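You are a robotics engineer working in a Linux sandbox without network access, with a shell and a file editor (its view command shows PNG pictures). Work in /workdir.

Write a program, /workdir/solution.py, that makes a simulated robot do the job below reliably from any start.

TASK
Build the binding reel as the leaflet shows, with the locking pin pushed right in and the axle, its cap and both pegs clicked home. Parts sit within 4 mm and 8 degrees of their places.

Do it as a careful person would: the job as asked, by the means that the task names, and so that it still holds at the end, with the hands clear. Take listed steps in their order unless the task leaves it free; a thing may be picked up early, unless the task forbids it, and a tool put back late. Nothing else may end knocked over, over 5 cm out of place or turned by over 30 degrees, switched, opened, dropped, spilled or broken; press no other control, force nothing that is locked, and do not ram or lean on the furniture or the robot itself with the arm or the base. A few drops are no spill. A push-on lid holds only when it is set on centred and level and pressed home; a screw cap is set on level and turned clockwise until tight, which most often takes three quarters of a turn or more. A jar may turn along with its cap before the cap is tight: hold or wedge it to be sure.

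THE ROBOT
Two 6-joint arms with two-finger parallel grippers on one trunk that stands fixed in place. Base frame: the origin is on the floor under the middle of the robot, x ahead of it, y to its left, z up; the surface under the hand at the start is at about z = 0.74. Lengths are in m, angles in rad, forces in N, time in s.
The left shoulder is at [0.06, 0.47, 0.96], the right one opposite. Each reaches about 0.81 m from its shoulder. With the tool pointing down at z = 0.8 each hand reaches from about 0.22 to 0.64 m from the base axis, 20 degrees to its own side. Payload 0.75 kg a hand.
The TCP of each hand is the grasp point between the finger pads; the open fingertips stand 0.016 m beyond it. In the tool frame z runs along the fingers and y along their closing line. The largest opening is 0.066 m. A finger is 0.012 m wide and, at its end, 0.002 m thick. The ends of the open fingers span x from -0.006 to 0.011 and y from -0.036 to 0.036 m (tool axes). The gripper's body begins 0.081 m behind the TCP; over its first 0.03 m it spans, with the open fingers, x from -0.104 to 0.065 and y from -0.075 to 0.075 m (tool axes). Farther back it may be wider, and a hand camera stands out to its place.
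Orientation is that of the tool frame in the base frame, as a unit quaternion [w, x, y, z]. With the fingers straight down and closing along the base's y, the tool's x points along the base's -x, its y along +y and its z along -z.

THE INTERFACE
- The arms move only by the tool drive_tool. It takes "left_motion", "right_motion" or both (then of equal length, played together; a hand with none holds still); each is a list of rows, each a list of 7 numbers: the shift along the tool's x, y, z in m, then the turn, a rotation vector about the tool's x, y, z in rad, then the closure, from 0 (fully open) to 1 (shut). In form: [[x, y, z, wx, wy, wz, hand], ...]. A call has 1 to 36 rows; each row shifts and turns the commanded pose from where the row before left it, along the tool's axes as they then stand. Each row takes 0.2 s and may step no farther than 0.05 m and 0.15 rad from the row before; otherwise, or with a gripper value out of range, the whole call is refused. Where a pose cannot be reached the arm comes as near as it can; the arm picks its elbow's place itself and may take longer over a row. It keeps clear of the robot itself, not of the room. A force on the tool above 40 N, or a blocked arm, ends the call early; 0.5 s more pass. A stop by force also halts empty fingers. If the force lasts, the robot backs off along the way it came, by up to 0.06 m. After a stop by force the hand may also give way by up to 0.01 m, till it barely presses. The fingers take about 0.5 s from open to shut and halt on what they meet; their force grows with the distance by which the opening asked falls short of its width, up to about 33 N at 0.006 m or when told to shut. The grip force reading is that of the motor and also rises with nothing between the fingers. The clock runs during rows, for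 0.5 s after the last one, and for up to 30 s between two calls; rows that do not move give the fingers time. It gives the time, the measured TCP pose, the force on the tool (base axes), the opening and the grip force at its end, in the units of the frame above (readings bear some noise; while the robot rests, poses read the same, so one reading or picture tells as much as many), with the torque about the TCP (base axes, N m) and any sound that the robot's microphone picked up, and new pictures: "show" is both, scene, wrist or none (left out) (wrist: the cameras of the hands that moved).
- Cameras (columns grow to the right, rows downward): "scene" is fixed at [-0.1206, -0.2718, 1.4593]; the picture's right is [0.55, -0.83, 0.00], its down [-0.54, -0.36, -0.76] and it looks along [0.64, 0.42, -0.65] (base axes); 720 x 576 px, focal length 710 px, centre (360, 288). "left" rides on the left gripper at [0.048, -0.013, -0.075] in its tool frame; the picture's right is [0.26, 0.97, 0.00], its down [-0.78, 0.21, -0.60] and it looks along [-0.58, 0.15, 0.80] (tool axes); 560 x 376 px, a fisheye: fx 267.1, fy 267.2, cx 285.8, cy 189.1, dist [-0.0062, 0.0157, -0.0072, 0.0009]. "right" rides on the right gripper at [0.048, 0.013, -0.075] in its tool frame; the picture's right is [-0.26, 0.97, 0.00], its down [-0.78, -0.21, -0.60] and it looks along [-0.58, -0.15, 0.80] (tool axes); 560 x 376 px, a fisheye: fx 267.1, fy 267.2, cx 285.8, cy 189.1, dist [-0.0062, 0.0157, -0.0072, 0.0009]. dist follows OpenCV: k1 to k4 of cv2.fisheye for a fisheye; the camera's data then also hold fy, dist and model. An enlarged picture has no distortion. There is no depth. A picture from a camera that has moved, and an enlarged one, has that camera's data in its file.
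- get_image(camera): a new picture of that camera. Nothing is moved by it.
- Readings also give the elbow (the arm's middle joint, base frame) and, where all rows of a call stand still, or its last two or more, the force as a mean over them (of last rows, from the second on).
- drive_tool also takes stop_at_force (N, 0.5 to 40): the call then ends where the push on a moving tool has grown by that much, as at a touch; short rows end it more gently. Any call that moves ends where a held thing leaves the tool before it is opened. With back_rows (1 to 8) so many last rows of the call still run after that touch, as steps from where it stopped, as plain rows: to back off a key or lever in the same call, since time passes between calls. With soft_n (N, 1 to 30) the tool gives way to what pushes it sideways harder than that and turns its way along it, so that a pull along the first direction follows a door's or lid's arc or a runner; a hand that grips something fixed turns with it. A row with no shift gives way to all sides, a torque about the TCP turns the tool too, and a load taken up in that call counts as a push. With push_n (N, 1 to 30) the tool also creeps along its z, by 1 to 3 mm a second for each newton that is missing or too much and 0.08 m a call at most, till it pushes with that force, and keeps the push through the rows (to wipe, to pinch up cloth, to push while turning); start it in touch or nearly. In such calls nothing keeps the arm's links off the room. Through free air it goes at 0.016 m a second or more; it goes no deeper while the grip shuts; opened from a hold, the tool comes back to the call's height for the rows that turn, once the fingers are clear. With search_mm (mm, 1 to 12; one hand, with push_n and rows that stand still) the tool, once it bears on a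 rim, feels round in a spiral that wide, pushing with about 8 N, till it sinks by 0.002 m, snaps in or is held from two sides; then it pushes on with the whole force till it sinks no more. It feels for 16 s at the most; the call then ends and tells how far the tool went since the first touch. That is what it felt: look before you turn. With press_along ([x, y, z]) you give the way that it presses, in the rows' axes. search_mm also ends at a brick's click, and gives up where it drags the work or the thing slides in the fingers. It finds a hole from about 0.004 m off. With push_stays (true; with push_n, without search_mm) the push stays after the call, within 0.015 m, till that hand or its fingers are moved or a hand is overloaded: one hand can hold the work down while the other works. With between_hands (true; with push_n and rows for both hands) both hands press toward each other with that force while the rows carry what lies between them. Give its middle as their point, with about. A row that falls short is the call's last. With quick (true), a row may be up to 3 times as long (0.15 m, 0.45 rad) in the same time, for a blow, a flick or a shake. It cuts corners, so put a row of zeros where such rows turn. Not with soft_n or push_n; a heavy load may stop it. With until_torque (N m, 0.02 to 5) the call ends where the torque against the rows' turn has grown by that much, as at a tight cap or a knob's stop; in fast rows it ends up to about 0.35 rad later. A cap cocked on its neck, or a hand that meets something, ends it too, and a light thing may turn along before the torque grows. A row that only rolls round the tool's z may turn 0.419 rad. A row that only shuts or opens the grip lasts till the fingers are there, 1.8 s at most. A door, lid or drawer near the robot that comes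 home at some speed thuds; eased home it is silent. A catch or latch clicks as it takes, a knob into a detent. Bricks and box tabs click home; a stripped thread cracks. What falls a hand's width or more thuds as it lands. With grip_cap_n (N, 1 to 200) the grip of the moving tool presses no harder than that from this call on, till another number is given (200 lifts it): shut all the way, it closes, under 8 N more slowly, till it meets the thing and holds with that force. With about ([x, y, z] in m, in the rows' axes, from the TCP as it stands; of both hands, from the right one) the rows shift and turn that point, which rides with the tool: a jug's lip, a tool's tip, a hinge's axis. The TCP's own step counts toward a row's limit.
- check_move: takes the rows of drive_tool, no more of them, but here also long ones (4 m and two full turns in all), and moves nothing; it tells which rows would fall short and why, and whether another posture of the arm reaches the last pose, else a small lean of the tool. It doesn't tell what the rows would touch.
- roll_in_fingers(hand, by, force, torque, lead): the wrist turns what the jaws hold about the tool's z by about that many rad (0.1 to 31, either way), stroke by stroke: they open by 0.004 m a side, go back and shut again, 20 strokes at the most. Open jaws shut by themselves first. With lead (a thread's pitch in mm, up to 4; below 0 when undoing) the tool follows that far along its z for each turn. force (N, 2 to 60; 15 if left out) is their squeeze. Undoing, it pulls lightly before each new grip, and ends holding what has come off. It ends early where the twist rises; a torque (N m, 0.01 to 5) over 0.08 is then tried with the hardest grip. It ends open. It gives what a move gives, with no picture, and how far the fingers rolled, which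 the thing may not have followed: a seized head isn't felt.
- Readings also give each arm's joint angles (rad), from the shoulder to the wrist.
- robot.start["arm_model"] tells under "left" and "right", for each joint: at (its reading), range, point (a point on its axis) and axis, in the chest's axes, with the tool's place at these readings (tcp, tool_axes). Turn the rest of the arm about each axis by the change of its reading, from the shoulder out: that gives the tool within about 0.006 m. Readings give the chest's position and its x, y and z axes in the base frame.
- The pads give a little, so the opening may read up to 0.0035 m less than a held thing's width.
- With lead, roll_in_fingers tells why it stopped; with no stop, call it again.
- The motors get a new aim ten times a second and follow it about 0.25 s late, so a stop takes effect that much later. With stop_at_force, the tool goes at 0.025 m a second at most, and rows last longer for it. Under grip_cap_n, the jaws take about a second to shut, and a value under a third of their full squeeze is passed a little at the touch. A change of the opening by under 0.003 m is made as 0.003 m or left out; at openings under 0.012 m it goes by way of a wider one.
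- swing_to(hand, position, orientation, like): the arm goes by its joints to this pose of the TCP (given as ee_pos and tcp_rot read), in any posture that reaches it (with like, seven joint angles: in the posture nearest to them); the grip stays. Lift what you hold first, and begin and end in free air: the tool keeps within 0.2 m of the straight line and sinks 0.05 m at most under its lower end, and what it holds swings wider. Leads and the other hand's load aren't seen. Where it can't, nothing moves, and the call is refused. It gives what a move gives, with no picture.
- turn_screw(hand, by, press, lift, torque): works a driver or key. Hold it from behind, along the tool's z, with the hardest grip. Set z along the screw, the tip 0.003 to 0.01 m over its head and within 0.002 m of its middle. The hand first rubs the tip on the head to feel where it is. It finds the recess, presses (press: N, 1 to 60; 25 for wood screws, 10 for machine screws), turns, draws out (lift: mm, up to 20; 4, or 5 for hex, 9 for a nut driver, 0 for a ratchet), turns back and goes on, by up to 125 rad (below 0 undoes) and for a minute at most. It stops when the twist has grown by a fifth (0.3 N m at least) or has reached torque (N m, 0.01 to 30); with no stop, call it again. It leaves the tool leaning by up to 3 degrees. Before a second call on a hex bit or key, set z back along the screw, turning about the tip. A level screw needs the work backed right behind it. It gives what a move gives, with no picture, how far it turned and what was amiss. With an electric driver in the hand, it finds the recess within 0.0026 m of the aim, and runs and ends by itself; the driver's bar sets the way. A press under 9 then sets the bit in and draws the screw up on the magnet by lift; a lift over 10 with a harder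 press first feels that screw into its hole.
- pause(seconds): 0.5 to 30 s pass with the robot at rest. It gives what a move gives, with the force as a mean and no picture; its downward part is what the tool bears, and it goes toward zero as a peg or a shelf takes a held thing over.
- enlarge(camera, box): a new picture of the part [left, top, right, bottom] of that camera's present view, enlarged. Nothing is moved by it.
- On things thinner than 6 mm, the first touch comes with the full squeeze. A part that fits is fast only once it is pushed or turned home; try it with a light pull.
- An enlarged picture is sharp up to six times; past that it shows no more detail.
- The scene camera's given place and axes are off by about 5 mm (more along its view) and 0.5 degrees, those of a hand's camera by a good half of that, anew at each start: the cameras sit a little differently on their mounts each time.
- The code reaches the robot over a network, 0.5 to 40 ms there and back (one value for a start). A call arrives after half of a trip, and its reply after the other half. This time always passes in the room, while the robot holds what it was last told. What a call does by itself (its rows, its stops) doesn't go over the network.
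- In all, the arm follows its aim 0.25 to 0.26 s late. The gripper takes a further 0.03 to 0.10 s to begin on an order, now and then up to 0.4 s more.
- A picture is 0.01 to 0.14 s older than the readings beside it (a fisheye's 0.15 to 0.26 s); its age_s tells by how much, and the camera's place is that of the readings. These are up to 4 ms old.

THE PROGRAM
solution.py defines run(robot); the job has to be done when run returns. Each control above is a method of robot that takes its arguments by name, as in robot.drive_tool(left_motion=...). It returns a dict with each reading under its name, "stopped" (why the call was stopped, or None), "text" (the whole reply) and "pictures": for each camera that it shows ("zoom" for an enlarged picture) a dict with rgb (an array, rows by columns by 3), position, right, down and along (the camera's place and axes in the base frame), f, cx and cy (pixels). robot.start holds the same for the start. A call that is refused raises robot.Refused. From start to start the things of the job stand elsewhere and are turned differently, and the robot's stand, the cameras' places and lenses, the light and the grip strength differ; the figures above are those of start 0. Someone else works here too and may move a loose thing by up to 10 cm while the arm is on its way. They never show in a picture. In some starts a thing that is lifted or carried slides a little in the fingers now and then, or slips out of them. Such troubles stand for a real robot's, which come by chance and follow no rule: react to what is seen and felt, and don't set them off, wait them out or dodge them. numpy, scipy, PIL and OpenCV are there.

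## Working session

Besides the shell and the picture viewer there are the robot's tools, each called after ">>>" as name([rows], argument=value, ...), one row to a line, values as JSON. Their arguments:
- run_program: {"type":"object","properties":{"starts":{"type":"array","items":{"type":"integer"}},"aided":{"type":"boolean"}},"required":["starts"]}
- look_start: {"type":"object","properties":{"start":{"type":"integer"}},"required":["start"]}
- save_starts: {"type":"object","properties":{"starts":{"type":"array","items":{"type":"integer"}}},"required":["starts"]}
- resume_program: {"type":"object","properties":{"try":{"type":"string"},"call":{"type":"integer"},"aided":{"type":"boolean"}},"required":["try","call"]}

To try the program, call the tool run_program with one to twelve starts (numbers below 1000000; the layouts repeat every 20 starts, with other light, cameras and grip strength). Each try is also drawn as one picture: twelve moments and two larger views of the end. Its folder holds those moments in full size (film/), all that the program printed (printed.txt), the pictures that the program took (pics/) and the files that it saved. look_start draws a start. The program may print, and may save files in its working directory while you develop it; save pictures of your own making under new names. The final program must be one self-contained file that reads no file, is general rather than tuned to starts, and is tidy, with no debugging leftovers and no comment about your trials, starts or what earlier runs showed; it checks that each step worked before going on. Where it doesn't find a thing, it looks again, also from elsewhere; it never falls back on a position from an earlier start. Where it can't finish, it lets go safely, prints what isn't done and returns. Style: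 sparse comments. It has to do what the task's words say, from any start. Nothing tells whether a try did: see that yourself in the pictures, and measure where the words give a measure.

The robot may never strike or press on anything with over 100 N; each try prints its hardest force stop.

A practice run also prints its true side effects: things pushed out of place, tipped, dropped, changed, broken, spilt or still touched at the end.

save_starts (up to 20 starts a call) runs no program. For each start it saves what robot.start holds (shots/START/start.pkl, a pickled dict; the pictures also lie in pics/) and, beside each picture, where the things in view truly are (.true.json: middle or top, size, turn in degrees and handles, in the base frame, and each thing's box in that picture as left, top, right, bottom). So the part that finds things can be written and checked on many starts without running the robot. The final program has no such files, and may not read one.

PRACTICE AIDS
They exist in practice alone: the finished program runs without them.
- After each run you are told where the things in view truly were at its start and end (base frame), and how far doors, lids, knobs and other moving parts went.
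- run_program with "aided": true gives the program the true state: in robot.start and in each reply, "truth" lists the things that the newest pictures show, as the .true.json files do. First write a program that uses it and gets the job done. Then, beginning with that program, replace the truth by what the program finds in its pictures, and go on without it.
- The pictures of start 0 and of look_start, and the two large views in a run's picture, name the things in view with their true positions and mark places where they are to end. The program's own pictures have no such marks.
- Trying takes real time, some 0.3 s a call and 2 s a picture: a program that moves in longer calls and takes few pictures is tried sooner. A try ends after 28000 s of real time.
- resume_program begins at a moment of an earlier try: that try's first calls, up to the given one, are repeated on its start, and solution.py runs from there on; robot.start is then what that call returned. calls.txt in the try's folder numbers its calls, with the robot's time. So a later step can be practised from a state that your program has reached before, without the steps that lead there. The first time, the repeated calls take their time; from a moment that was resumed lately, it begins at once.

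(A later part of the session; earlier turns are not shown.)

>>> run_program(starts=[20,21,23,25,28,30,31,32,33,34,36,39], aided=true)

```text
start 20: the program ran to its end; ended at 1219 s after 900 calls; force stops 0; side effects: none; picture: runs/038_start20/film.png
truly, at the start (base frame, m): reel base middle [0.465, 0.23, 0.766], turned -24.0 degrees; reel post middle [0.579, 0.61, 0.808], turned -96.0 degrees; locking pin middle [0.432, 0.616, 0.757], turned -90.0 degrees; spacer middle [0.421, -0.079, 0.761], turned -161.0 degrees; plain disc middle [0.565, -0.047, 0.803], turned -164.0 degrees; binding roll middle [0.567, -0.114, 0.786], turned -161.0 degrees; crank disc middle [0.569, -0.195, 0.803], turned 92.0 degrees; guide bar middle [0.524, 0.49, 0.754], turned -90.0 degrees; reel axle middle [0.449, 0.513, 0.765], turned -91.0 degrees; axle cap middle [0.423, -0.161, 0.762], turned 95.0 degrees; guide peg middle [0.594, 0.52, 0.776], turned -90.0 degrees; guide peg middle [0.594, 0.46, 0.776], turned -90.0 degrees; green parts tray middle [0.492, -0.13, 0.755], turned -89.0 degrees; binding reel leaflet middle [0.795, 0.184, 0.873], turned -97.0 degrees
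truly, at the end (base frame, m): reel base middle [0.455, 0.132, 0.766], turned 178.0 degrees; reel post middle [0.533, 0.108, 0.822], turned -2.0 degrees; locking pin middle [0.534, 0.117, 0.778], turned 178.0 degrees; plain disc middle [0.494, 0.109, 0.861], turned 89.0 degrees; binding roll middle [0.474, 0.109, 0.86], turned 89.0 degrees; crank disc middle [0.44, 0.11, 0.859], turned 88.0 degrees; guide bar middle [0.481, 0.194, 0.798], turned 179.0 degrees; axle cap middle [0.439, 0.11, 0.86], turned 86.0 degrees; guide peg middle [0.507, 0.193, 0.778], turned -136.0 degrees; guide peg middle [0.455, 0.194, 0.778], turned -122.0 degrees; red parts tray middle [0.492, 0.541, 0.754], turned -90.0 degrees
END

start 21: the program ran to its end; ended at 1657 s after 1072 calls; force stops 0; side effects: br peg1 is still touched; picture: runs/038_start21/film.png
truly, at the start (base frame, m): reel base middle [0.451, 0.174, 0.766], turned 27.0 degrees; reel post middle [0.538, 0.56, 0.808], turned -99.0 degrees; locking pin middle [0.392, 0.573, 0.757], turned -93.0 degrees; spacer middle [0.383, -0.095, 0.761], turned -170.0 degrees; plain disc middle [0.53, -0.084, 0.803], turned -173.0 degrees; binding roll middle [0.522, -0.151, 0.786], turned -170.0 degrees; crank disc middle [0.512, -0.231, 0.803], turned 83.0 degrees; guide bar middle [0.468, 0.49, 0.754], turned -17.0 degrees; reel axle middle [0.403, 0.469, 0.765], turned -94.0 degrees; axle cap middle [0.373, -0.177, 0.762], turned 86.0 degrees; guide peg middle [0.548, 0.469, 0.776], turned -93.0 degrees; guide peg middle [0.545, 0.409, 0.776], turned -93.0 degrees; green parts tray middle [0.446, -0.156, 0.755], turned -97.0 degrees
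truly, at the end (base frame, m): reel base middle [0.413, 0.086, 0.766], turned 175.0 degrees; reel post middle [0.49, 0.058, 0.822], turned -5.0 degrees; locking pin middle [0.491, 0.068, 0.778], turned 175.0 degrees; plain disc middle [0.45, 0.061, 0.86], turned 86.0 degrees; binding roll middle [0.43, 0.063, 0.86], turned 84.0 degrees; crank disc middle [0.397, 0.066, 0.859], turned 79.0 degrees; guide bar middle [0.467, 0.491, 0.754], turned -17.0 degrees; axle cap middle [0.396, 0.066, 0.86], turned 83.0 degrees; guide peg middle [0.468, 0.144, 0.778], turned 126.0 degrees; guide peg middle [0.293, 0.423, 1.023], turned -130.0 degrees; red parts tray middle [0.448, 0.495, 0.754], turned -93.0 degrees
Trying again: the left arm was stopped: stopped in row 32 (left hand): the held thing left the tool; the commanded pose is now the measured one.
 Trying again: neither hand can bring the second peg to its place.
 Trying again: neither hand can bring the second peg to its place.
 Giving up: neither hand can bring the second peg to its place. Not in place: second peg, bar.
 END

start 23: the program ran to its end; ended at 583 s after 413 calls; force stops 2, the hardest at 42 N; side effects: none; picture: runs/038_start23/film.png
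truly, at the start (base frame, m): reel base middle [0.545, 0.229, 0.766], turned 104.0 degrees; reel post middle [0.577, 0.607, 0.808], turned -101.0 degrees; locking pin middle [0.431, 0.625, 0.757], turned -95.0 degrees; spacer middle [0.412, -0.056, 0.761], turned -163.0 degrees; plain disc middle [0.557, -0.028, 0.803], turned -166.0 degrees; binding roll middle [0.557, -0.095, 0.786], turned -163.0 degrees; crank disc middle [0.556, -0.176, 0.803], turned 90.0 degrees; guide bar middle [0.511, 0.492, 0.754], turned -95.0 degrees; reel axle middle [0.439, 0.521, 0.765], turned -96.0 degrees; axle cap middle [0.411, -0.138, 0.762], turned 93.0 degrees; guide peg middle [0.584, 0.516, 0.776], turned -95.0 degrees; guide peg middle [0.578, 0.456, 0.776], turned -95.0 degrees; green parts tray middle [0.482, -0.108, 0.755], turned -90.0 degrees; red parts tray middle [0.486, 0.545, 0.754], turned -95.0 degrees
truly, at the end (base frame, m): reel base middle [0.488, 0.153, 0.766], turned 179.0 degrees; reel post middle [0.567, 0.129, 0.822], turned 172.0 degrees; locking pin middle [0.567, 0.14, 0.777], turned 179.0 degrees; spacer middle [0.412, -0.056, 0.761], turned -163.0 degrees; plain disc middle [0.557, -0.028, 0.803], turned -166.0 degrees; binding roll middle [0.557, -0.095, 0.786], turned -163.0 degrees; crank disc middle [0.556, -0.176, 0.803], turned 90.0 degrees; guide bar middle [0.511, 0.492, 0.754], turned -95.0 degrees; reel axle middle [0.497, 0.15, 0.782], turned 81.0 degrees; axle cap middle [0.411, -0.138, 0.762], turned 93.0 degrees; guide peg middle [0.584, 0.516, 0.776], turned -95.0 degrees; guide peg middle [0.578, 0.456, 0.776], turned -95.0 degrees; red parts tray middle [0.486, 0.545, 0.754], turned -95.0 degrees
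Trying again: no room to hold the base down.
 Trying again: no room to hold the base down.
 Giving up: no room to hold the base down. Not in place: axle, spacer, plain disc, roll, crank disc, cap, first peg, second peg, bar.
 END

start 25: the program ran to its end; ended at 1272 s after 914 calls; force stops 0; side effects: none; picture: runs/038_start25/film.png
truly, at the start (base frame, m): reel base middle [0.507, 0.109, 0.766], turned 45.0 degrees; reel post middle [0.581, 0.513, 0.808], turned -99.0 degrees; locking pin middle [0.434, 0.527, 0.757], turned -93.0 degrees; spacer middle [0.424, -0.138, 0.761], turned -163.0 degrees; plain disc middle [0.569, -0.109, 0.803], turned -166.0 degrees; binding roll middle [0.569, -0.176, 0.786], turned -163.0 degrees; crank disc middle [0.569, -0.257, 0.803], turned 90.0 degrees; guide bar middle [0.513, 0.421, 0.754], turned -129.0 degrees; reel axle middle [0.445, 0.423, 0.765], turned -94.0 degrees; axle cap middle [0.424, -0.22, 0.762], turned 93.0 degrees; guide peg middle [0.59, 0.422, 0.776], turned -93.0 degrees; guide peg middle [0.587, 0.362, 0.776], turned -93.0 degrees; green parts tray middle [0.494, -0.19, 0.755], turned -90.0 degrees
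truly, at the end (base frame, m): reel base middle [0.46, 0.114, 0.766], turned 176.0 degrees; reel post middle [0.537, 0.086, 0.822], turned -5.0 degrees; locking pin middle [0.538, 0.096, 0.778], turned 176.0 degrees; spacer middle [0.51, 0.088, 0.861], turned 83.0 degrees; plain disc middle [0.498, 0.089, 0.861], turned 85.0 degrees; binding roll middle [0.478, 0.091, 0.86], turned 85.0 degrees; crank disc middle [0.445, 0.093, 0.859], turned 83.0 degrees; guide bar middle [0.49, 0.174, 0.798], turned 175.0 degrees; reel axle middle [0.488, 0.09, 0.861], turned -93.0 degrees; axle cap middle [0.443, 0.093, 0.86], turned 83.0 degrees; guide peg middle [0.515, 0.172, 0.778], turned -107.0 degrees; guide peg middle [0.463, 0.176, 0.778], turned -127.0 degrees; red parts tray middle [0.49, 0.448, 0.754], turned -94.0 degrees
Trying again: the left arm fell short.
 END

start 28: the program ran to its end; ended at 1103 s after 826 calls; force stops 3, the hardest at 40 N; side effects: none; picture: runs/038_start28/film.png
truly, at the start (base frame, m): reel base middle [0.428, 0.116, 0.766], turned 142.0 degrees; reel post middle [0.524, 0.511, 0.808], turned -98.0 degrees; locking pin middle [0.377, 0.521, 0.757], turned -92.0 degrees; spacer middle [0.374, -0.138, 0.761], turned -163.0 degrees; plain disc middle [0.519, -0.109, 0.803], turned -166.0 degrees; binding roll middle [0.519, -0.176, 0.786], turned -163.0 degrees; crank disc middle [0.519, -0.257, 0.803], turned 90.0 degrees; guide bar middle [0.475, 0.457, 0.754], turned 20.0 degrees; reel axle middle [0.391, 0.417, 0.765], turned -93.0 degrees; axle cap middle [0.374, -0.22, 0.762], turned 93.0 degrees; guide peg middle [0.536, 0.42, 0.776], turned -92.0 degrees; guide peg middle [0.534, 0.36, 0.776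], turned -92.0 degrees; green parts tray middle [0.444, -0.19, 0.755], turned -90.0 degrees
truly, at the end (base frame, m): reel base middle [0.41, 0.103, 0.766], turned -180.0 degrees; reel post middle [0.489, 0.082, 0.822], turned 0.0 degrees; locking pin middle [0.49, 0.091, 0.778], turned -179.0 degrees; plain disc middle [0.45, 0.081, 0.861], turned 91.0 degrees; binding roll middle [0.429, 0.081, 0.86], turned 89.0 degrees; crank disc middle [0.396, 0.081, 0.859], turned 89.0 degrees; guide bar middle [0.435, 0.165, 0.798], turned 1.0 degrees; axle cap middle [0.395, 0.081, 0.86], turned 88.0 degrees; guide peg middle [0.46, 0.165, 0.778], turned 108.0 degrees; guide peg middle [0.408, 0.165, 0.778], turned 119.0 degrees; red parts tray middle [0.434, 0.444, 0.754], turned -92.0 degrees
Trying again: no room to hold the base down.
 END

start 30: the program ran to its end; ended at 402 s after 250 calls; force stops 0; side effects: none; picture: runs/038_start30/film.png
truly, at the start (base frame, m): reel base middle [0.426, 0.271, 0.766], turned -59.0 degrees; reel post middle [0.479, 0.66, 0.808], turned -96.0 degrees; locking pin middle [0.332, 0.665, 0.757], turned -90.0 degrees; spacer middle [0.32, 0.009, 0.761], turned -165.0 degrees; plain disc middle [0.466, 0.032, 0.803], turned -168.0 degrees; binding roll middle [0.463, -0.035, 0.786], turned -165.0 degrees; crank disc middle [0.459, -0.116, 0.803], turned 88.0 degrees; guide bar middle [0.407, 0.606, 0.754], turned -95.0 degrees; reel axle middle [0.349, 0.562, 0.765], turned -91.0 degrees; axle cap middle [0.316, -0.072, 0.762], turned 91.0 degrees; guide peg middle [0.494, 0.57, 0.776], turned -90.0 degrees; guide peg middle [0.494, 0.51, 0.776], turned -90.0 degrees; green parts tray middle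 [0.387, -0.046, 0.755], turned -93.0 degrees; binding reel leaflet middle [0.7, 0.281, 0.873], turned -89.0 degrees
truly, at the end (base frame, m): reel base middle [0.336, 0.21, 0.766], turned -176.0 degrees; reel post middle [0.417, 0.194, 0.822], turned -177.0 degrees; locking pin middle [0.361, 0.667, 0.757], turned -90.0 degrees; spacer middle [0.32, 0.009, 0.761], turned -165.0 degrees; plain disc middle [0.466, 0.032, 0.803], turned -168.0 degrees; binding roll middle [0.463, -0.035, 0.786], turned -165.0 degrees; crank disc middle [0.459, -0.116, 0.803], turned 88.0 degrees; guide bar middle [0.407, 0.608, 0.754], turned -96.0 degrees; reel axle middle [0.349, 0.565, 0.765], turned -90.0 degrees; axle cap middle [0.316, -0.072, 0.762], turned 91.0 degrees; guide peg middle [0.494, 0.572, 0.776], turned -90.0 degrees; guide peg middle [0.493, 0.512, 0.776], turned -90.0 degrees; red parts tray middle [0.394, 0.592, 0.754], turned -90.0 degrees
Trying again: the left arm was stopped: stopped in row 7 (left hand): the held thing left the tool; the commanded pose is now the measured one.
 Trying again: the fingers missed the pin.
 Trying again: the fingers missed the pin.
 Giving up: the fingers missed the pin. Not in place: pin, axle, spacer, plain disc, roll, crank disc, cap, first peg, second peg, bar.
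 END

start 31: the program ran to its end; ended at 1315 s after 841 calls; force stops 6, the hardest at 45 N; side effects: none; picture: runs/038_start31/film.png
truly, at the start (base frame, m): reel base middle [0.456, 0.289, 0.766], turned -78.0 degrees; reel post middle [0.529, 0.66, 0.808], turned -96.0 degrees; locking pin middle [0.382, 0.665, 0.757], turned -90.0 degrees; spacer middle [0.366, -0.025, 0.761], turned -171.0 degrees; plain disc middle [0.514, -0.016, 0.803], turned -173.0 degrees; binding roll middle [0.505, -0.082, 0.786], turned -171.0 degrees; crank disc middle [0.494, -0.162, 0.803], turned 83.0 degrees; guide bar middle [0.464, 0.584, 0.754], turned -84.0 degrees; reel axle middle [0.399, 0.562, 0.765], turned -91.0 degrees; axle cap middle [0.355, -0.106, 0.762], turned 85.0 degrees; guide peg middle [0.544, 0.57, 0.776], turned -90.0 degrees; guide peg middle [0.544, 0.51, 0.776], turned -90.0 degrees; green parts tray middle [0.428, -0.086, 0.755], turned -98.0 degrees; binding reel leaflet middle [0.763, 0.275, 0.873], turned -79.0 degrees
truly, at the end (base frame, m): reel base middle [0.371, 0.178, 0.766], turned -179.0 degrees; reel post middle [0.45, 0.157, 0.822], turned 0.0 degrees; spacer middle [0.423, 0.156, 0.861], turned 90.0 degrees; plain disc middle [0.411, 0.156, 0.861], turned -87.0 degrees; binding roll middle [0.39, 0.156, 0.86], turned -88.0 degrees; crank disc middle [0.357, 0.156, 0.859], turned 89.0 degrees; guide bar middle [0.464, 0.584, 0.754], turned -84.0 degrees; reel axle middle [0.4, 0.156, 0.861], turned 88.0 degrees; axle cap middle [0.356, 0.156, 0.86], turned 88.0 degrees; guide peg middle [0.476, 0.219, 0.769], turned -91.0 degrees; red parts tray middle [0.444, 0.59, 0.754], turned -90.0 degrees
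Trying again: the left arm was stopped: stopped in row 17 (left hand): the held thing left the tool; the commanded pose is now the measured one.
 Trying again: neither hand can bring the second peg to its place.
 Trying again: neither hand can bring the second peg to its place.
 Giving up: neither hand can bring the second peg to its place. Not in place: second peg, bar.
 END

start 32: the program ran to its end; ended at 1180 s after 840 calls; force stops 0; side effects: none; picture: runs/038_start32/film.png
truly, at the start (base frame, m): reel base middle [0.483, 0.308, 0.766], turned -94.0 degrees; reel post middle [0.579, 0.66, 0.808], turned -96.0 degrees; locking pin middle [0.432, 0.665, 0.757], turned -90.0 degrees; spacer middle [0.416, 0.02, 0.761], turned -161.0 degrees; plain disc middle [0.56, 0.054, 0.803], turned -163.0 degrees; binding roll middle [0.563, -0.013, 0.786], turned -161.0 degrees; crank disc middle [0.566, -0.094, 0.803], turned 93.0 degrees; guide bar middle [0.522, 0.561, 0.754], turned -105.0 degrees; reel axle middle [0.449, 0.562, 0.765], turned -91.0 degrees; axle cap middle [0.419, -0.062, 0.762], turned 95.0 degrees; guide peg middle [0.594, 0.57, 0.776], turned -90.0 degrees; guide peg middle [0.594, 0.51, 0.776], turned -90.0 degrees; green parts tray middle [0.488, -0.029, 0.755], turned -88.0 degrees
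truly, at the end (base frame, m): reel base middle [0.445, 0.203, 0.766], turned -176.0 degrees; reel post middle [0.525, 0.187, 0.822], turned 4.0 degrees; locking pin middle [0.525, 0.197, 0.778], turned -175.0 degrees; plain disc middle [0.486, 0.184, 0.861], turned -83.0 degrees; binding roll middle [0.466, 0.183, 0.86], turned 95.0 degrees; crank disc middle [0.433, 0.18, 0.859], turned 95.0 degrees; guide bar middle [0.521, 0.561, 0.754], turned -105.0 degrees; axle cap middle [0.432, 0.18, 0.86], turned 94.0 degrees; guide peg middle [0.49, 0.269, 0.778], turned 112.0 degrees; guide peg middle [0.438, 0.265, 0.778], turned -141.0 degrees; red parts tray middle [0.493, 0.59, 0.754], turned -90.0 degrees
Trying again: the bar lies where the fingers can't take it.
 Trying again: the bar lies where the fingers can't take it.
 Giving up: the bar lies where the fingers can't take it. Not in place: bar.
 END

start 33: the program ran to its end; ended at 1145 s after 832 calls; force stops 0; side effects: none; picture: runs/038_start33/film.png
truly, at the start (base frame, m): reel base middle [0.411, 0.28, 0.766], turned 105.0 degrees; reel post middle [0.529, 0.66, 0.808], turned -96.0 degrees; locking pin middle [0.382, 0.665, 0.757], turned -90.0 degrees; spacer middle [0.381, 0.027, 0.761], turned -170.0 degrees; plain disc middle [0.528, 0.037, 0.803], turned -173.0 degrees; binding roll middle [0.52, -0.029, 0.786], turned -170.0 degrees; crank disc middle [0.509, -0.11, 0.803], turned 83.0 degrees; guide bar middle [0.449, 0.566, 0.754], turned 71.0 degrees; reel axle middle [0.399, 0.562, 0.765], turned -91.0 degrees; axle cap middle [0.37, -0.054, 0.762], turned 86.0 degrees; guide peg middle [0.544, 0.57, 0.776], turned -90.0 degrees; guide peg middle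 [0.544, 0.51, 0.776], turned -90.0 degrees; green parts tray middle [0.444, -0.034, 0.755], turned -97.0 degrees; binding reel leaflet middle [0.724, 0.313, 0.873], turned -91.0 degrees; red parts tray middle [0.444, 0.59, 0.754], turned -90.0 degrees
truly, at the end (base frame, m): reel base middle [0.411, 0.214, 0.766], turned 176.0 degrees; reel post middle [0.488, 0.186, 0.822], turned -5.0 degrees; locking pin middle [0.49, 0.196, 0.778], turned 176.0 degrees; spacer middle [0.462, 0.188, 0.861], turned -91.0 degrees; plain disc middle [0.45, 0.189, 0.861], turned -91.0 degrees; binding roll middle [0.43, 0.19, 0.86], turned -91.0 degrees; crank disc middle [0.396, 0.193, 0.859], turned 86.0 degrees; guide bar middle [0.441, 0.274, 0.798], turned -5.0 degrees; reel axle middle [0.439, 0.19, 0.861], turned -93.0 degrees; axle cap middle [0.394, 0.193, 0.86], turned 85.0 degrees; guide peg middle [0.466, 0.272, 0.778], turned -115.0 degrees; guide peg middle [0.414, 0.276, 0.778], turned 101.0 degrees; red parts tray middle [0.442, 0.59, 0.754], turned -90.0 degrees
END

start 34: the program ran to its end; ended at 1202 s after 901 calls; force stops 0; side effects: none; picture: runs/038_start34/film.png
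truly, at the start (base frame, m): reel base middle [0.404, 0.223, 0.766], turned -16.0 degrees; reel post middle [0.544, 0.602, 0.808], turned -114.0 degrees; locking pin middle [0.406, 0.654, 0.757], turned -109.0 degrees; spacer middle [0.37, -0.093, 0.761], turned -155.0 degrees; plain disc middle [0.509, -0.045, 0.803], turned -158.0 degrees; binding roll middle [0.519, -0.111, 0.786], turned -155.0 degrees; crank disc middle [0.529, -0.192, 0.803], turned 98.0 degrees; guide bar middle [0.46, 0.576, 0.754], turned 74.0 degrees; reel axle middle [0.39, 0.551, 0.765], turned -109.0 degrees; axle cap middle [0.381, -0.175, 0.762], turned 101.0 degrees; guide peg middle [0.53, 0.512, 0.776], turned -109.0 degrees; guide peg middle [0.511, 0.455, 0.776], turned -109.0 degrees; green parts tray middle [0.446, -0.135, 0.755], turned -82.0 degrees; binding reel leaflet middle [0.759, 0.188, 0.873], turned -92.0 degrees; red parts tray middle [0.441, 0.563, 0.754], turned -109.0 degrees
truly, at the end (base frame, m): reel base middle [0.427, 0.127, 0.766], turned 177.0 degrees; reel post middle [0.505, 0.101, 0.822], turned -4.0 degrees; locking pin middle [0.506, 0.11, 0.778], turned 177.0 degrees; plain disc middle [0.466, 0.103, 0.861], turned 87.0 degrees; binding roll middle [0.446, 0.104, 0.86], turned 86.0 degrees; crank disc middle [0.412, 0.106, 0.859], turned 83.0 degrees; guide bar middle [0.455, 0.187, 0.798], turned -4.0 degrees; axle cap middle [0.411, 0.106, 0.86], turned 84.0 degrees; guide peg middle [0.48, 0.186, 0.778], turned 102.0 degrees; guide peg middle [0.429, 0.189, 0.778], turned 68.0 degrees; red parts tray middle [0.439, 0.563, 0.754], turned -109.0 degrees
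Trying again: the base didn't slide as expected.
 END

start 36: the program ran to its end; ended at 1226 s after 862 calls; force stops 3, the hardest at 41 N; side effects: none; picture: runs/038_start36/film.png
truly, at the start (base frame, m): reel base middle [0.479, 0.109, 0.766], turned 133.0 degrees; reel post middle [0.544, 0.494, 0.808], turned -110.0 degrees; locking pin middle [0.402, 0.535, 0.757], turned -104.0 degrees; spacer middle [0.36, -0.18, 0.761], turned -163.0 degrees; plain disc middle [0.505, -0.151, 0.803], turned -166.0 degrees; binding roll middle [0.505, -0.218, 0.786], turned -163.0 degrees; crank disc middle [0.504, -0.299, 0.803], turned 90.0 degrees; guide bar middle [0.466, 0.434, 0.754], turned 26.0 degrees; reel axle middle [0.393, 0.431, 0.765], turned -105.0 degrees; axle cap middle [0.36, -0.262, 0.762], turned 93.0 degrees; guide peg middle [0.536, 0.403, 0.776], turned -104.0 degrees; guide peg middle [0.521, 0.345, 0.776], turned -104.0 degrees; red parts tray middle [0.444, 0.447, 0.754], turned -104.0 degrees; green parts tray middle [0.43, -0.232, 0.755], turned -90.0 degrees; quilt top middle [0.731, 0.517, 0.759], its own corners [[0.809, 0.608, 0.742], [0.688, 0.577, 0.766], [0.775, 0.453, 0.766], [0.865, 0.458, 0.741]], 26% lying open
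truly, at the end (base frame, m): reel base middle [0.439, 0.107, 0.766], turned -177.0 degrees; reel post middle [0.519, 0.089, 0.822], turned 3.0 degrees; locking pin middle [0.519, 0.098, 0.778], turned -177.0 degrees; spacer middle [0.479, 0.087, 0.859], turned 80.0 degrees; plain disc middle [0.465, 0.087, 0.858], turned 87.0 degrees; binding roll middle [0.388, 0.106, 0.8], turned 96.0 degrees; crank disc middle [0.504, -0.299, 0.803], turned 90.0 degrees; guide bar middle [0.466, 0.434, 0.754], turned 26.0 degrees; reel axle middle [0.468, 0.087, 0.859], turned 1.0 degrees; axle cap middle [0.36, -0.262, 0.762], turned 72.0 degrees; guide peg middle [0.536, 0.403, 0.776], turned -104.0 degrees; guide peg middle [0.521, 0.345, 0.776], turned -104.0 degrees; red parts tray middle [0.444, 0.447, 0.754], turned -104.0 degrees; green parts tray middle [0.43, -0.232, 0.755], turned -90.0 degrees
Trying again: the right arm fell short.
 Trying again: no room to push the roll home.
 Trying again: no room to push the roll home.
 Giving up: no room to push the roll home. Not in place: roll, crank disc, cap, first peg, second peg, bar.
 END

start 39: the program ran to its end; ended at 512 s after 392 calls; force stops 2, the hardest at 42 N; side effects: none; picture: runs/038_start39/film.png
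truly, at the start (base frame, m): reel base middle [0.402, 0.217, 0.766], turned -109.0 degrees; reel post middle [0.474, 0.612, 0.808], turned -94.0 degrees; locking pin middle [0.327, 0.611, 0.757], turned -88.0 degrees; spacer middle [0.317, -0.064, 0.761], turned -164.0 degrees; plain disc middle [0.463, -0.039, 0.803], turned -167.0 degrees; binding roll middle [0.461, -0.106, 0.786], turned -164.0 degrees; crank disc middle [0.459, -0.187, 0.803], turned 89.0 degrees; guide bar middle [0.43, 0.547, 0.754], turned 62.0 degrees; reel axle middle [0.348, 0.509, 0.765], turned -88.0 degrees; axle cap middle [0.315, -0.146, 0.762], turned 92.0 degrees; guide peg middle [0.493, 0.523, 0.776], turned -88.0 degrees; guide peg middle [0.495, 0.463, 0.776], turned -88.0 degrees; green parts tray middle [0.386, -0.118, 0.755], turned -91.0 degrees; binding reel leaflet middle [0.689, 0.187, 0.873], turned -84.0 degrees; red parts tray middle [0.392, 0.539, 0.754], turned -88.0 degrees
truly, at the end (base frame, m): reel base middle [0.351, 0.173, 0.766], turned 180.0 degrees; reel post middle [0.431, 0.151, 0.822], turned 178.0 degrees; locking pin middle [0.431, 0.162, 0.777], turned 180.0 degrees; spacer middle [0.317, -0.064, 0.761], turned -164.0 degrees; plain disc middle [0.463, -0.039, 0.803], turned -167.0 degrees; binding roll middle [0.461, -0.106, 0.786], turned -164.0 degrees; crank disc middle [0.459, -0.187, 0.803], turned 89.0 degrees; guide bar middle [0.43, 0.547, 0.754], turned 62.0 degrees; reel axle middle [0.26, 0.195, 0.769], turned 172.0 degrees; axle cap middle [0.315, -0.146, 0.762], turned 92.0 degrees; guide peg middle [0.493, 0.523, 0.776], turned -88.0 degrees; guide peg middle [0.495, 0.463, 0.776], turned -88.0 degrees; red parts tray middle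 [0.392, 0.539, 0.754], turned -88.0 degrees
Trying again: no room to hold the base down.
 Trying again: no room to hold the base down.
 Giving up: no room to hold the base down. Not in place: axle, spacer, plain disc, roll, crank disc, cap, first peg, second peg, bar.
 END
```

```bash
cd /workdir; for s in 20 21 23 25 28 30 31 32 33 34 36 39; do echo $s $(grep "== end" runs/038_start$s/trace.txt) $(grep -c SEARCH runs/038_start$s/trace.txt); done; for s in 23 39 30; do echo; awk '/== slid/,/== post/' runs/038_start$s/trace.txt | cut -c1-190 | head -12; done
```

```text
20 == end call 900 t 1218.9 real 2246 cpu 177 4
21 == end call 1072 t 1657.2 real 3036 cpu 388 6
23 == end call 413 t 582.6 real 1082 cpu 70 4
25 == end call 914 t 1272.3 real 2322 cpu 193 5
28 == end call 826 t 1102.8 real 2182 cpu 173 4
30 == end call 250 t 401.6 real 677 cpu 61 6
31 == end call 841 t 1314.9 real 2533 cpu 343 5
32 == end call 840 t 1179.5 real 2112 cpu 180 4
33 == end call 832 t 1144.5 real 2172 cpu 164 4
34 == end call 901 t 1201.8 real 2218 cpu 171 5
36 == end call 862 t 1226.2 real 2216 cpu 207 4
39 == end call 392 t 512.4 real 937 cpu 67 4

== slid call 82 t 159.0 real 292 cpu 30
fetch post from red tray left 0.95 [ 0.42 -0.04 -0.91]
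 #87 l: red tray 0.84/272 1.3mm 0.5d; post 0.92/374 1.2mm 0.8d
  trim 0.9822382583283822
  gap 0.0232 off [ 0.39  0.56  0.59 -0.37 -0.    0.27]
 #96 l: post 0.91/283 1.7mm 1.1d
  in hand [ 0.57  1.5   1.31  1.01 -0.38  0.2 ]
place post 0.8 [-0.06 -0.4  -0.91]
 #100 l: base 0.95/459 2.0mm 0.3d; post 0.78/472 0.5mm 0.5d
 #104 s: base 0.95/735 1.3mm 0.1d; post 0.72/385 5.8mm 0.7d
 #107 l: base 0.91/553 0.5mm 0.1d; post 0.80/483 0.8mm 0.7d
  miss [-3.07 -6.24  1.01] [-1.09  0.53 -0.21] ['scene', 'left']

== slid call 90 t 160.8 real 303 cpu 32
fetch post from red tray left 1.22 [ 0.26  0.01 -0.97]
 #95 l: red tray 0.99/327 1.5mm 0.3d; post 0.95/578 1.6mm 0.2d
  trim 0.8922587732823332
  gap 0.0231 off [-0.92 -0.31 -0.79 -0.32 -0.25  0.4 ]
 #102 l: post 0.91/360 1.6mm 1.2d
  in hand [ 0.71  0.2  -0.25  0.33 -0.51  0.77]
place post 1.0 [-0.02 -0.25 -0.97]
 #106 l: base 0.84/604 0.6mm 0.2d; post 0.82/772 0.5mm 0.6d
 #110 s: base 0.93/636 0.2mm 0.3d; post 0.81/350 2.4mm 0.9d
 #113 l: base 0.89/569 0.6mm 0.2d; post 0.81/771 1.5mm 0.8d
  miss [-3.54 -3.62  2.82] [-0.82  0.4  -0.18] ['scene', 'left']

== slid call 135 t 245.6 real 430 cpu 45
fetch post from red tray left 1.29 [ 0.26 -0.   -0.97]
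 #140 l: red tray 0.99/324 1.2mm 0.2d; post 0.84/523 1.5mm 0.2d
  trim 0.9814802728040168
  gap 0.0231 off [-0.92  0.05 -0.71 -0.31  0.35 -0.17]
 #150 l: post 0.92/348 2.2mm 1.1d
  in hand [ 0.28  1.82 -1.26  1.44 -0.09 -0.15]
place post 1.0 [ 0.02 -0.23 -0.97]
 #154 l: base 0.88/597 1.1mm 0.6d; post 0.77/536 0.5mm 0.7d
 #158 s: base 0.93/775 1.8mm 0.1d; post 0.74/452 5.9mm 0.5d
 #161 l: base 0.90/626 0.6mm 0.3d; post 0.82/552 0.9mm 0.4d
  miss [-0.24 -0.05  3.11] [0.54 0.18 0.27] ['scene', 'left']
```

```bash
cd /workdir; for s in 23 39; do echo; awk '/== pin/,/== axle/' runs/038_start$s/trace.txt | cut -c1-230 | grep -v "^ #[0-9]* [lrs]:" | head -48; done
```

```text
== pin call 218 t 307.8 real 564 cpu 41
fetch axle from red tray left 1.3 [ 0. -0. -1.]
  trim 0.9689073566452778
  gap 0.0088 off [ 0.48 -0.38 -0.25  0.27  0.59  0.38]
  in hand [-0.58 -0.61 -0.9  -0.19  2.4   0.5 ]
place axle 1.0 [-0.1  -0.32 -0.94]
  miss [ 0.43 -2.68  4.11] [-0.31 -0.87 -0.2 ] ['scene', 'left']
  trim 0.5563020684497786
  press 14.0 0.5 off [-0.36  0.11 13.92] F [-0.57 -2.18  3.53] 
  press 8.9 1.5 off [-1.22 -1.6   6.87] F [-0.41 -0.59  4.28] 
  engaged [-0.38 -0.55  7.19]
  press 2.2 1.5 off [-0.83 -0.48  0.46] F [-0.96 -0.94  5.38] 
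  press -2.5 3 off [ 0.65  0.46 -1.04] F [-1.55 -2.34 10.81] 
hold down 2.412701322129121 [0.1  0.06 0.02] [ 0.31  0.42 -0.85]
  holding [2.5, 2.7, 22.2] [ 1.54  1.44  1.21  0.57 -0.29  0.01]
  press -2.5 4 off [ 1.88  2.07 -1.23] F [-0.1   0.85  3.32] 
  press -2.7 7 off [ 1.67  1.99 -1.25] F [ 2.43 -1.05 10.46] 
  press -2.7 9 off [ 1.3   2.37 -1.89] F [ 1.15  0.38 11.63] 
  press -3.4 11 off [-1.14  2.87 -4.19] F [ 1.13 -1.77 16.44] 
  press -5.7 13 off [ -4.1    2.13 -10.27] F [ 0.1  -1.98 18.56] 
  press -11.8 16 off [ -6.8    1.12 -19.53] F [-0.92 -0.99 18.98] 
  proud 2.6678016764468646 [-0.91 -0.26  2.67 -0.73  2.54  0.  ] False
push axle left 0.54 [ 0.99 -0.17  0.02]
   #292 drive_tool ['stopped in row 2 (left hand): the force on the tool passed its limit at 42 N (the readings are from after the stop); the commanded pose is now the measured one'] stopped in row 2 (left hand): the force on the 
   #300 drive_tool ['stopped in row 3 (left hand): the force on the tool passed its limit at 40 N (the readings are from after the stop); the commanded pose is now the measured one'] stopped in row 3 (left hand): the force on the 
  press 4.7 1.5 off [-11.08   7.58   8.48] F [-5.79 -1.48  5.01] 
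  press 6.5 2.7 off [-10.81   8.84   7.61] F [-12.49  -0.52  10.  ] 
  press 5.6 3.9 off [-10.52   8.78   7.68] F [-13.09  -1.57  10.37] 
  press 5.7 5.1 off [-10.62   8.67   7.46] F [-12.71  -1.13  11.21] 
hold down -0.058144796246630104 [0.1  0.06 0.02] [-0.21  0.48 -0.85]
Trying again: no room to hold the base down.
  proud 2.9244309987239663 [-0.69 -0.28  2.92 -0.33  2.36 -0.01] False
push axle left 0.52 [ 0.99 -0.16  0.02]
   #326 drive_tool ['stopped in row 2 (left hand): the arm was blocked (hand on something outside); the commanded pose is now the measured one'] stopped in row 2 (left hand): the arm was blocked (hand on something outside); the co
  press 4.5 1.5 off [-11.16   4.95   2.19] F [-17.01   6.73   7.12] 
  press -2.0 1.5 off [-10.86   6.21  -0.54] F [-23.73   1.11  23.42] 
hold down -0.031794379579722906 [-0.01  0.06  0.02] [ 0.06  0.52 -0.85]
Trying again: no room to hold the base down.
  proud 3.6151913933531556 [-0.49 -0.75  3.62  3.92  3.02 -0.09] False
push axle left 0.52 [ 1.   -0.09  0.02]
  press 3.7 1.5 off [-0.59  2.05  7.91] F [-16.53 -16.67  11.69] 
  press 5.9 2.7 off [-0.14  0.43  7.76] F [ -9.71 -11.81   4.54] 
  press 5.8 3.9 off [-0.34  0.4   7.59] F [-10.6  -14.96   7.24] 
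  press 5.6 5.1 off [-0.38  0.43  7.3 ] F [-11.3  -13.81   7.61] 
hold down 0.1847782272903754 [-0.01  0.06  0.02] [ 0.06  0.52 -0.85]
  holding [2.3, 0.4, 20.3] [ 3.42  0.27  4.63  0.93  0.28 -1.04]
  press 5.1 4 off [1.14 0.66 6.98] F [ -5.45 -14.9    9.46] 
  press 5.5 7 off [1.2  0.72 7.06] F [ -4.6  -14.1   11.61] 

== pin call 289 t 381.0 real 692 cpu 50
fetch axle from red tray left 1.22 [-0.02  0.5  -0.87]
  trim 0.7725337210865966
  gap 0.0088 off [ 0.46 -0.3   0.38 -0.05  0.52  0.31]
  in hand [-0.66 -0.2   1.04 -0.27 -1.21 -0.09]
place axle 1.0 [ 0.54  0.24 -0.8 ]
  miss [ 1.13 -0.18  1.53] [ 0.05  0.39 -0.57] ['scene', 'left']
  press 14.0 0.5 off [-0.71 -0.57 12.81] F [ 0.85 -4.46  1.56] 
  press 8.0 1.5 off [ 0.1  -1.12  6.21] F [ 0.09 -2.92  1.63] 
  engaged [-0.38 -0.89  6.36]
  press 1.4 1.5 off [-0.41 -1.1   0.55] F [-0.26 -3.42  3.37] 
  press -2.4 3 off [-0.39  0.37 -0.51] F [-0.72 -4.23  8.23] 
hold down -0.0024944348244498537 [-0.01  0.06  0.02] [-0.21  0.48 -0.85]
Trying again: no room to hold the base down.
  proud 2.906952792185139 [-0.74 -0.24  2.91 -0.32  2.44 -0.01] False
push axle left 0.47 [ 0.97  0.09 -0.21]
  press 3.9 1.5 off [-0.14  1.86  7.48] F [-5.57  9.29  8.4 ] 
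  press 2.5 1.5 off [-0.77  2.    5.99] F [-6.89  8.35  9.06] 
  press 1.0 1.5 off [-0.75  2.22  5.31] F [-11.56   5.58  11.6 ] 
  press 3.3 2.7 off [-0.89  2.19  5.11] F [-6.86 11.08  8.12] 
  press 3.1 3.9 off [-1.22  2.16  4.57] F [-9.93  8.01 10.72] 
  press 2.6 5.1 off [-1.31  2.03  4.08] F [-12.37   7.77  12.49] 
hold down -0.01933663067749137 [-0.01  0.06  0.02] [-0.21  0.48 -0.85]
Trying again: no room to hold the base down.
  proud 2.873019251597785 [-1.13  0.05  2.87  5.81  3.57 -0.15] False
push axle left 0.47 [ 0.96  0.15 -0.22]
   #373 drive_tool ['stopped in row 2 (left hand): the force on the tool passed its limit at 42 N (the readings are from after the stop); the commanded pose is now the measured one'] stopped in row 2 (left hand): the force on the 
   #380 drive_tool ['stopped in row 2 (left hand): the force on the tool passed its limit at 40 N (the readings are from after the stop); the commanded pose is now the measured one'] stopped in row 2 (left hand): the force on the 
  press 3.1 1.5 off [3.6  7.55 7.62] F [-10.97   0.89   3.66] 
  press 5.6 2.7 off [3.3  7.25 7.62] F [-0.38  9.66 -1.84] 
  press 5.6 3.9 off [3.21 7.24 7.57] F [-1.04  9.74  0.94] 
  press 5.6 5.1 off [3.13 7.05 7.48] F [-1.75  8.64  0.95] 
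hold down -0.15960024978531 [-0.01  0.06  0.02] [-0.21  0.48 -0.85]
  TRUE axle age 0 [ 3.42 -5.99 -4.  ] tilt 96 base [0.349, 0.165, 0.766] 178.0
== axle call 387 t 503.3 real 921 cpu 66
```

```bash
cd /workdir; cat tmp/v.py | head -40; awk '/== pin/,/== axle/' runs/038_start23/trace.txt | cut -c1-200 | sed -n 22,42p; ls runs/038_start23/looks | tr '\n' ' ' | cut -c600-1500
```

```text
# usage: v.py run size look[:pic] ...   overlays of the estimates after each look -> tmp/a.png
exec(open('/workdir/tmp/lib.py').read())
def mk(cls,d): o=cls.__new__(cls); o.__dict__.update(d); return o
def load_look(run,n,after=True):
    d=sorted(glob.glob(f'/workdir/runs/{run}*'))[0]+'/looks/%04d'%n
    cam,w,pics=pickle.load(open(d+'.pkl','rb'))
    if after and os.path.exists(d+'.after'): w=pickle.load(open(d+'.after','rb'))
    out=[]
    for p in pics:
        p=mk(Picture,p); p.rgb=(cv2.imdecode(p.rgb,1)[...,::-1] if p.rgb.dtype==np.uint8 else p.rgb).astype(np.float32); p.tone=np.log(p.rgb+25); out.append(p)
    return cam,mk(World,w),out
def shown(cam,W,pic,raw=False,hands=False):
    if raw: return np.clip(pic.rgb,0,255).astype(np.uint8)[...,::-1].copy()
    V=inv(W.pose(cam+' camera')); B={n:(s,V@T) for n,(s,T) in W.bodies().items()}
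    return draw(pic,[v for n,v in B.items() if 'arm' not in n and (hands or n not in SIDE)],others=[v for n,v in B.items() if 'arm' in n or (n in SIDE and not hands)])
if __name__=='__main__':
    run,size=sys.argv[1],int(sys.argv[2]); ims=[]
    for a in sys.argv[3:]:
        raw='r' in a; hands='h' in a; before='b' in a; a=a.strip('rhb'); n,_,i=a.partition(':')
        cam,W,pics=load_look(run,int(n),not before)
        for k in ([int(i)] if i else range(len(pics))):
            k=min(k,len(pics)-1); im=shown(cam,W,pics[k],raw,hands)
            if not raw and size<500:
                r=shown(cam,W,pics[k],True); m=cv2.dilate((im!=r).any(2).astype(np.uint8),np.ones((2,2)))>0
                g=(im[...,1]==255)&(im[...,0]==0); g=cv2.dilate(g.astype(np.uint8),np.ones((2,2)))>0
                r[m]=(255,0,255); r[g]=(0,255,0); im=r
            cv2.putText(im,f'{n} {cam}',(5,25),0,.8,(255,255,0),2); ims.append(im)
    mont(ims,1400//size,'/workdir/tmp/a.png',size)
  press -2.5 4 off [ 1.88  2.07 -1.23] F [-0.1   0.85  3.32] 
  press -2.7 7 off [ 1.67  1.99 -1.25] F [ 2.43 -1.05 10.46] 
  press -2.7 9 off [ 1.3   2.37 -1.89] F [ 1.15  0.38 11.63] 
  press -3.4 11 off [-1.14  2.87 -4.19] F [ 1.13 -1.77 16.44] 
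  press -5.7 13 off [ -4.1    2.13 -10.27] F [ 0.1  -1.98 18.56] 
  press -11.8 16 off [ -6.8    1.12 -19.53] F [-0.92 -0.99 18.98] 
 #278 l: base 0.96/403 0.6mm 0.1d; post 0.86/200 1.4mm 1.9d; axle 0.87/309 2.5mm 1.6d
 #281 s: base 0.95/420 0.3mm 0.1d; post 0.77/330 0.9mm 0.7d; axle 0.79/178 1.5mm 1.4d
  proud 2.6678016764468646 [-0.91 -0.26  2.67 -0.73  2.54  0.  ] False
push axle left 0.54 [ 0.99 -0.17  0.02]
 #288 l: base 0.95/330 1.3mm 0.2d; post 0.88/326 0.8mm 1.3d; axle 0.87/146 0.4mm 1.3d
   #292 drive_tool ['stopped in row 2 (left hand): the force on the tool passed its limit at 42 N (the readings are from after the stop); the commanded pose is now the measured one'] stopped in row 2 
   #300 drive_tool ['stopped in row 3 (left hand): the force on the tool passed its limit at 40 N (the readings are from after the stop); the commanded pose is now the measured one'] stopped in row 3 
  press 4.7 1.5 off [-11.08   7.58   8.48] F [-5.79 -1.48  5.01] 
  press 6.5 2.7 off [-10.81   8.84   7.61] F [-12.49  -0.52  10.  ] 
  press 5.6 3.9 off [-10.52   8.78   7.68] F [-13.09  -1.57  10.37] 
  press 5.7 5.1 off [-10.62   8.67   7.46] F [-12.71  -1.13  11.21] 
hold down -0.058144796246630104 [0.1  0.06 0.02] [-0.21  0.48 -0.85]
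Trying again: no room to hold the base down.
 #311 l: base 0.07/51 3.1mm 0.4d; base 0.86/300 18.9mm 1.1d; post 0.82/329 0.4mm 0.9d; axle 0.89/211 0.7mm 1.4d
 #314 s: base 0.92/506 1.3mm 0.5d; post 0.74/322 0.9mm 0.4d; axle 0.74/141 0.5mm 1.1d
 0150.after 0150.pkl 0154.after 0154.pkl 0158.after 0158.pkl 0161.after 0161.pkl 0174.after 0174.pkl 0177.after 0177.pkl 0184.after 0184.pkl 0193.after 0193.pkl 0196.after 0196.pkl 0202.after 0202.pkl 0215.after 0215.pkl 0218.after 0218.pkl 0224.after 0224.pkl 0233.after 0233.pkl 0237.after 0237.pkl 0241.after 0241.pkl 0244.after 0244.pkl 0255.after 0255.pkl 0278.after 0278.pkl 0281.after 0281.pkl 0288.after 0288.pkl 0311.after 0311.pkl 0314.after 0314.pkl 0320.after 0320.pkl 0339.after 0339.pkl 0342.after 0342.pkl 0347.after 0347.pkl 0383.after 0383.pkl 0386.after 0386.pkl 0394.after 0394.pkl 
```

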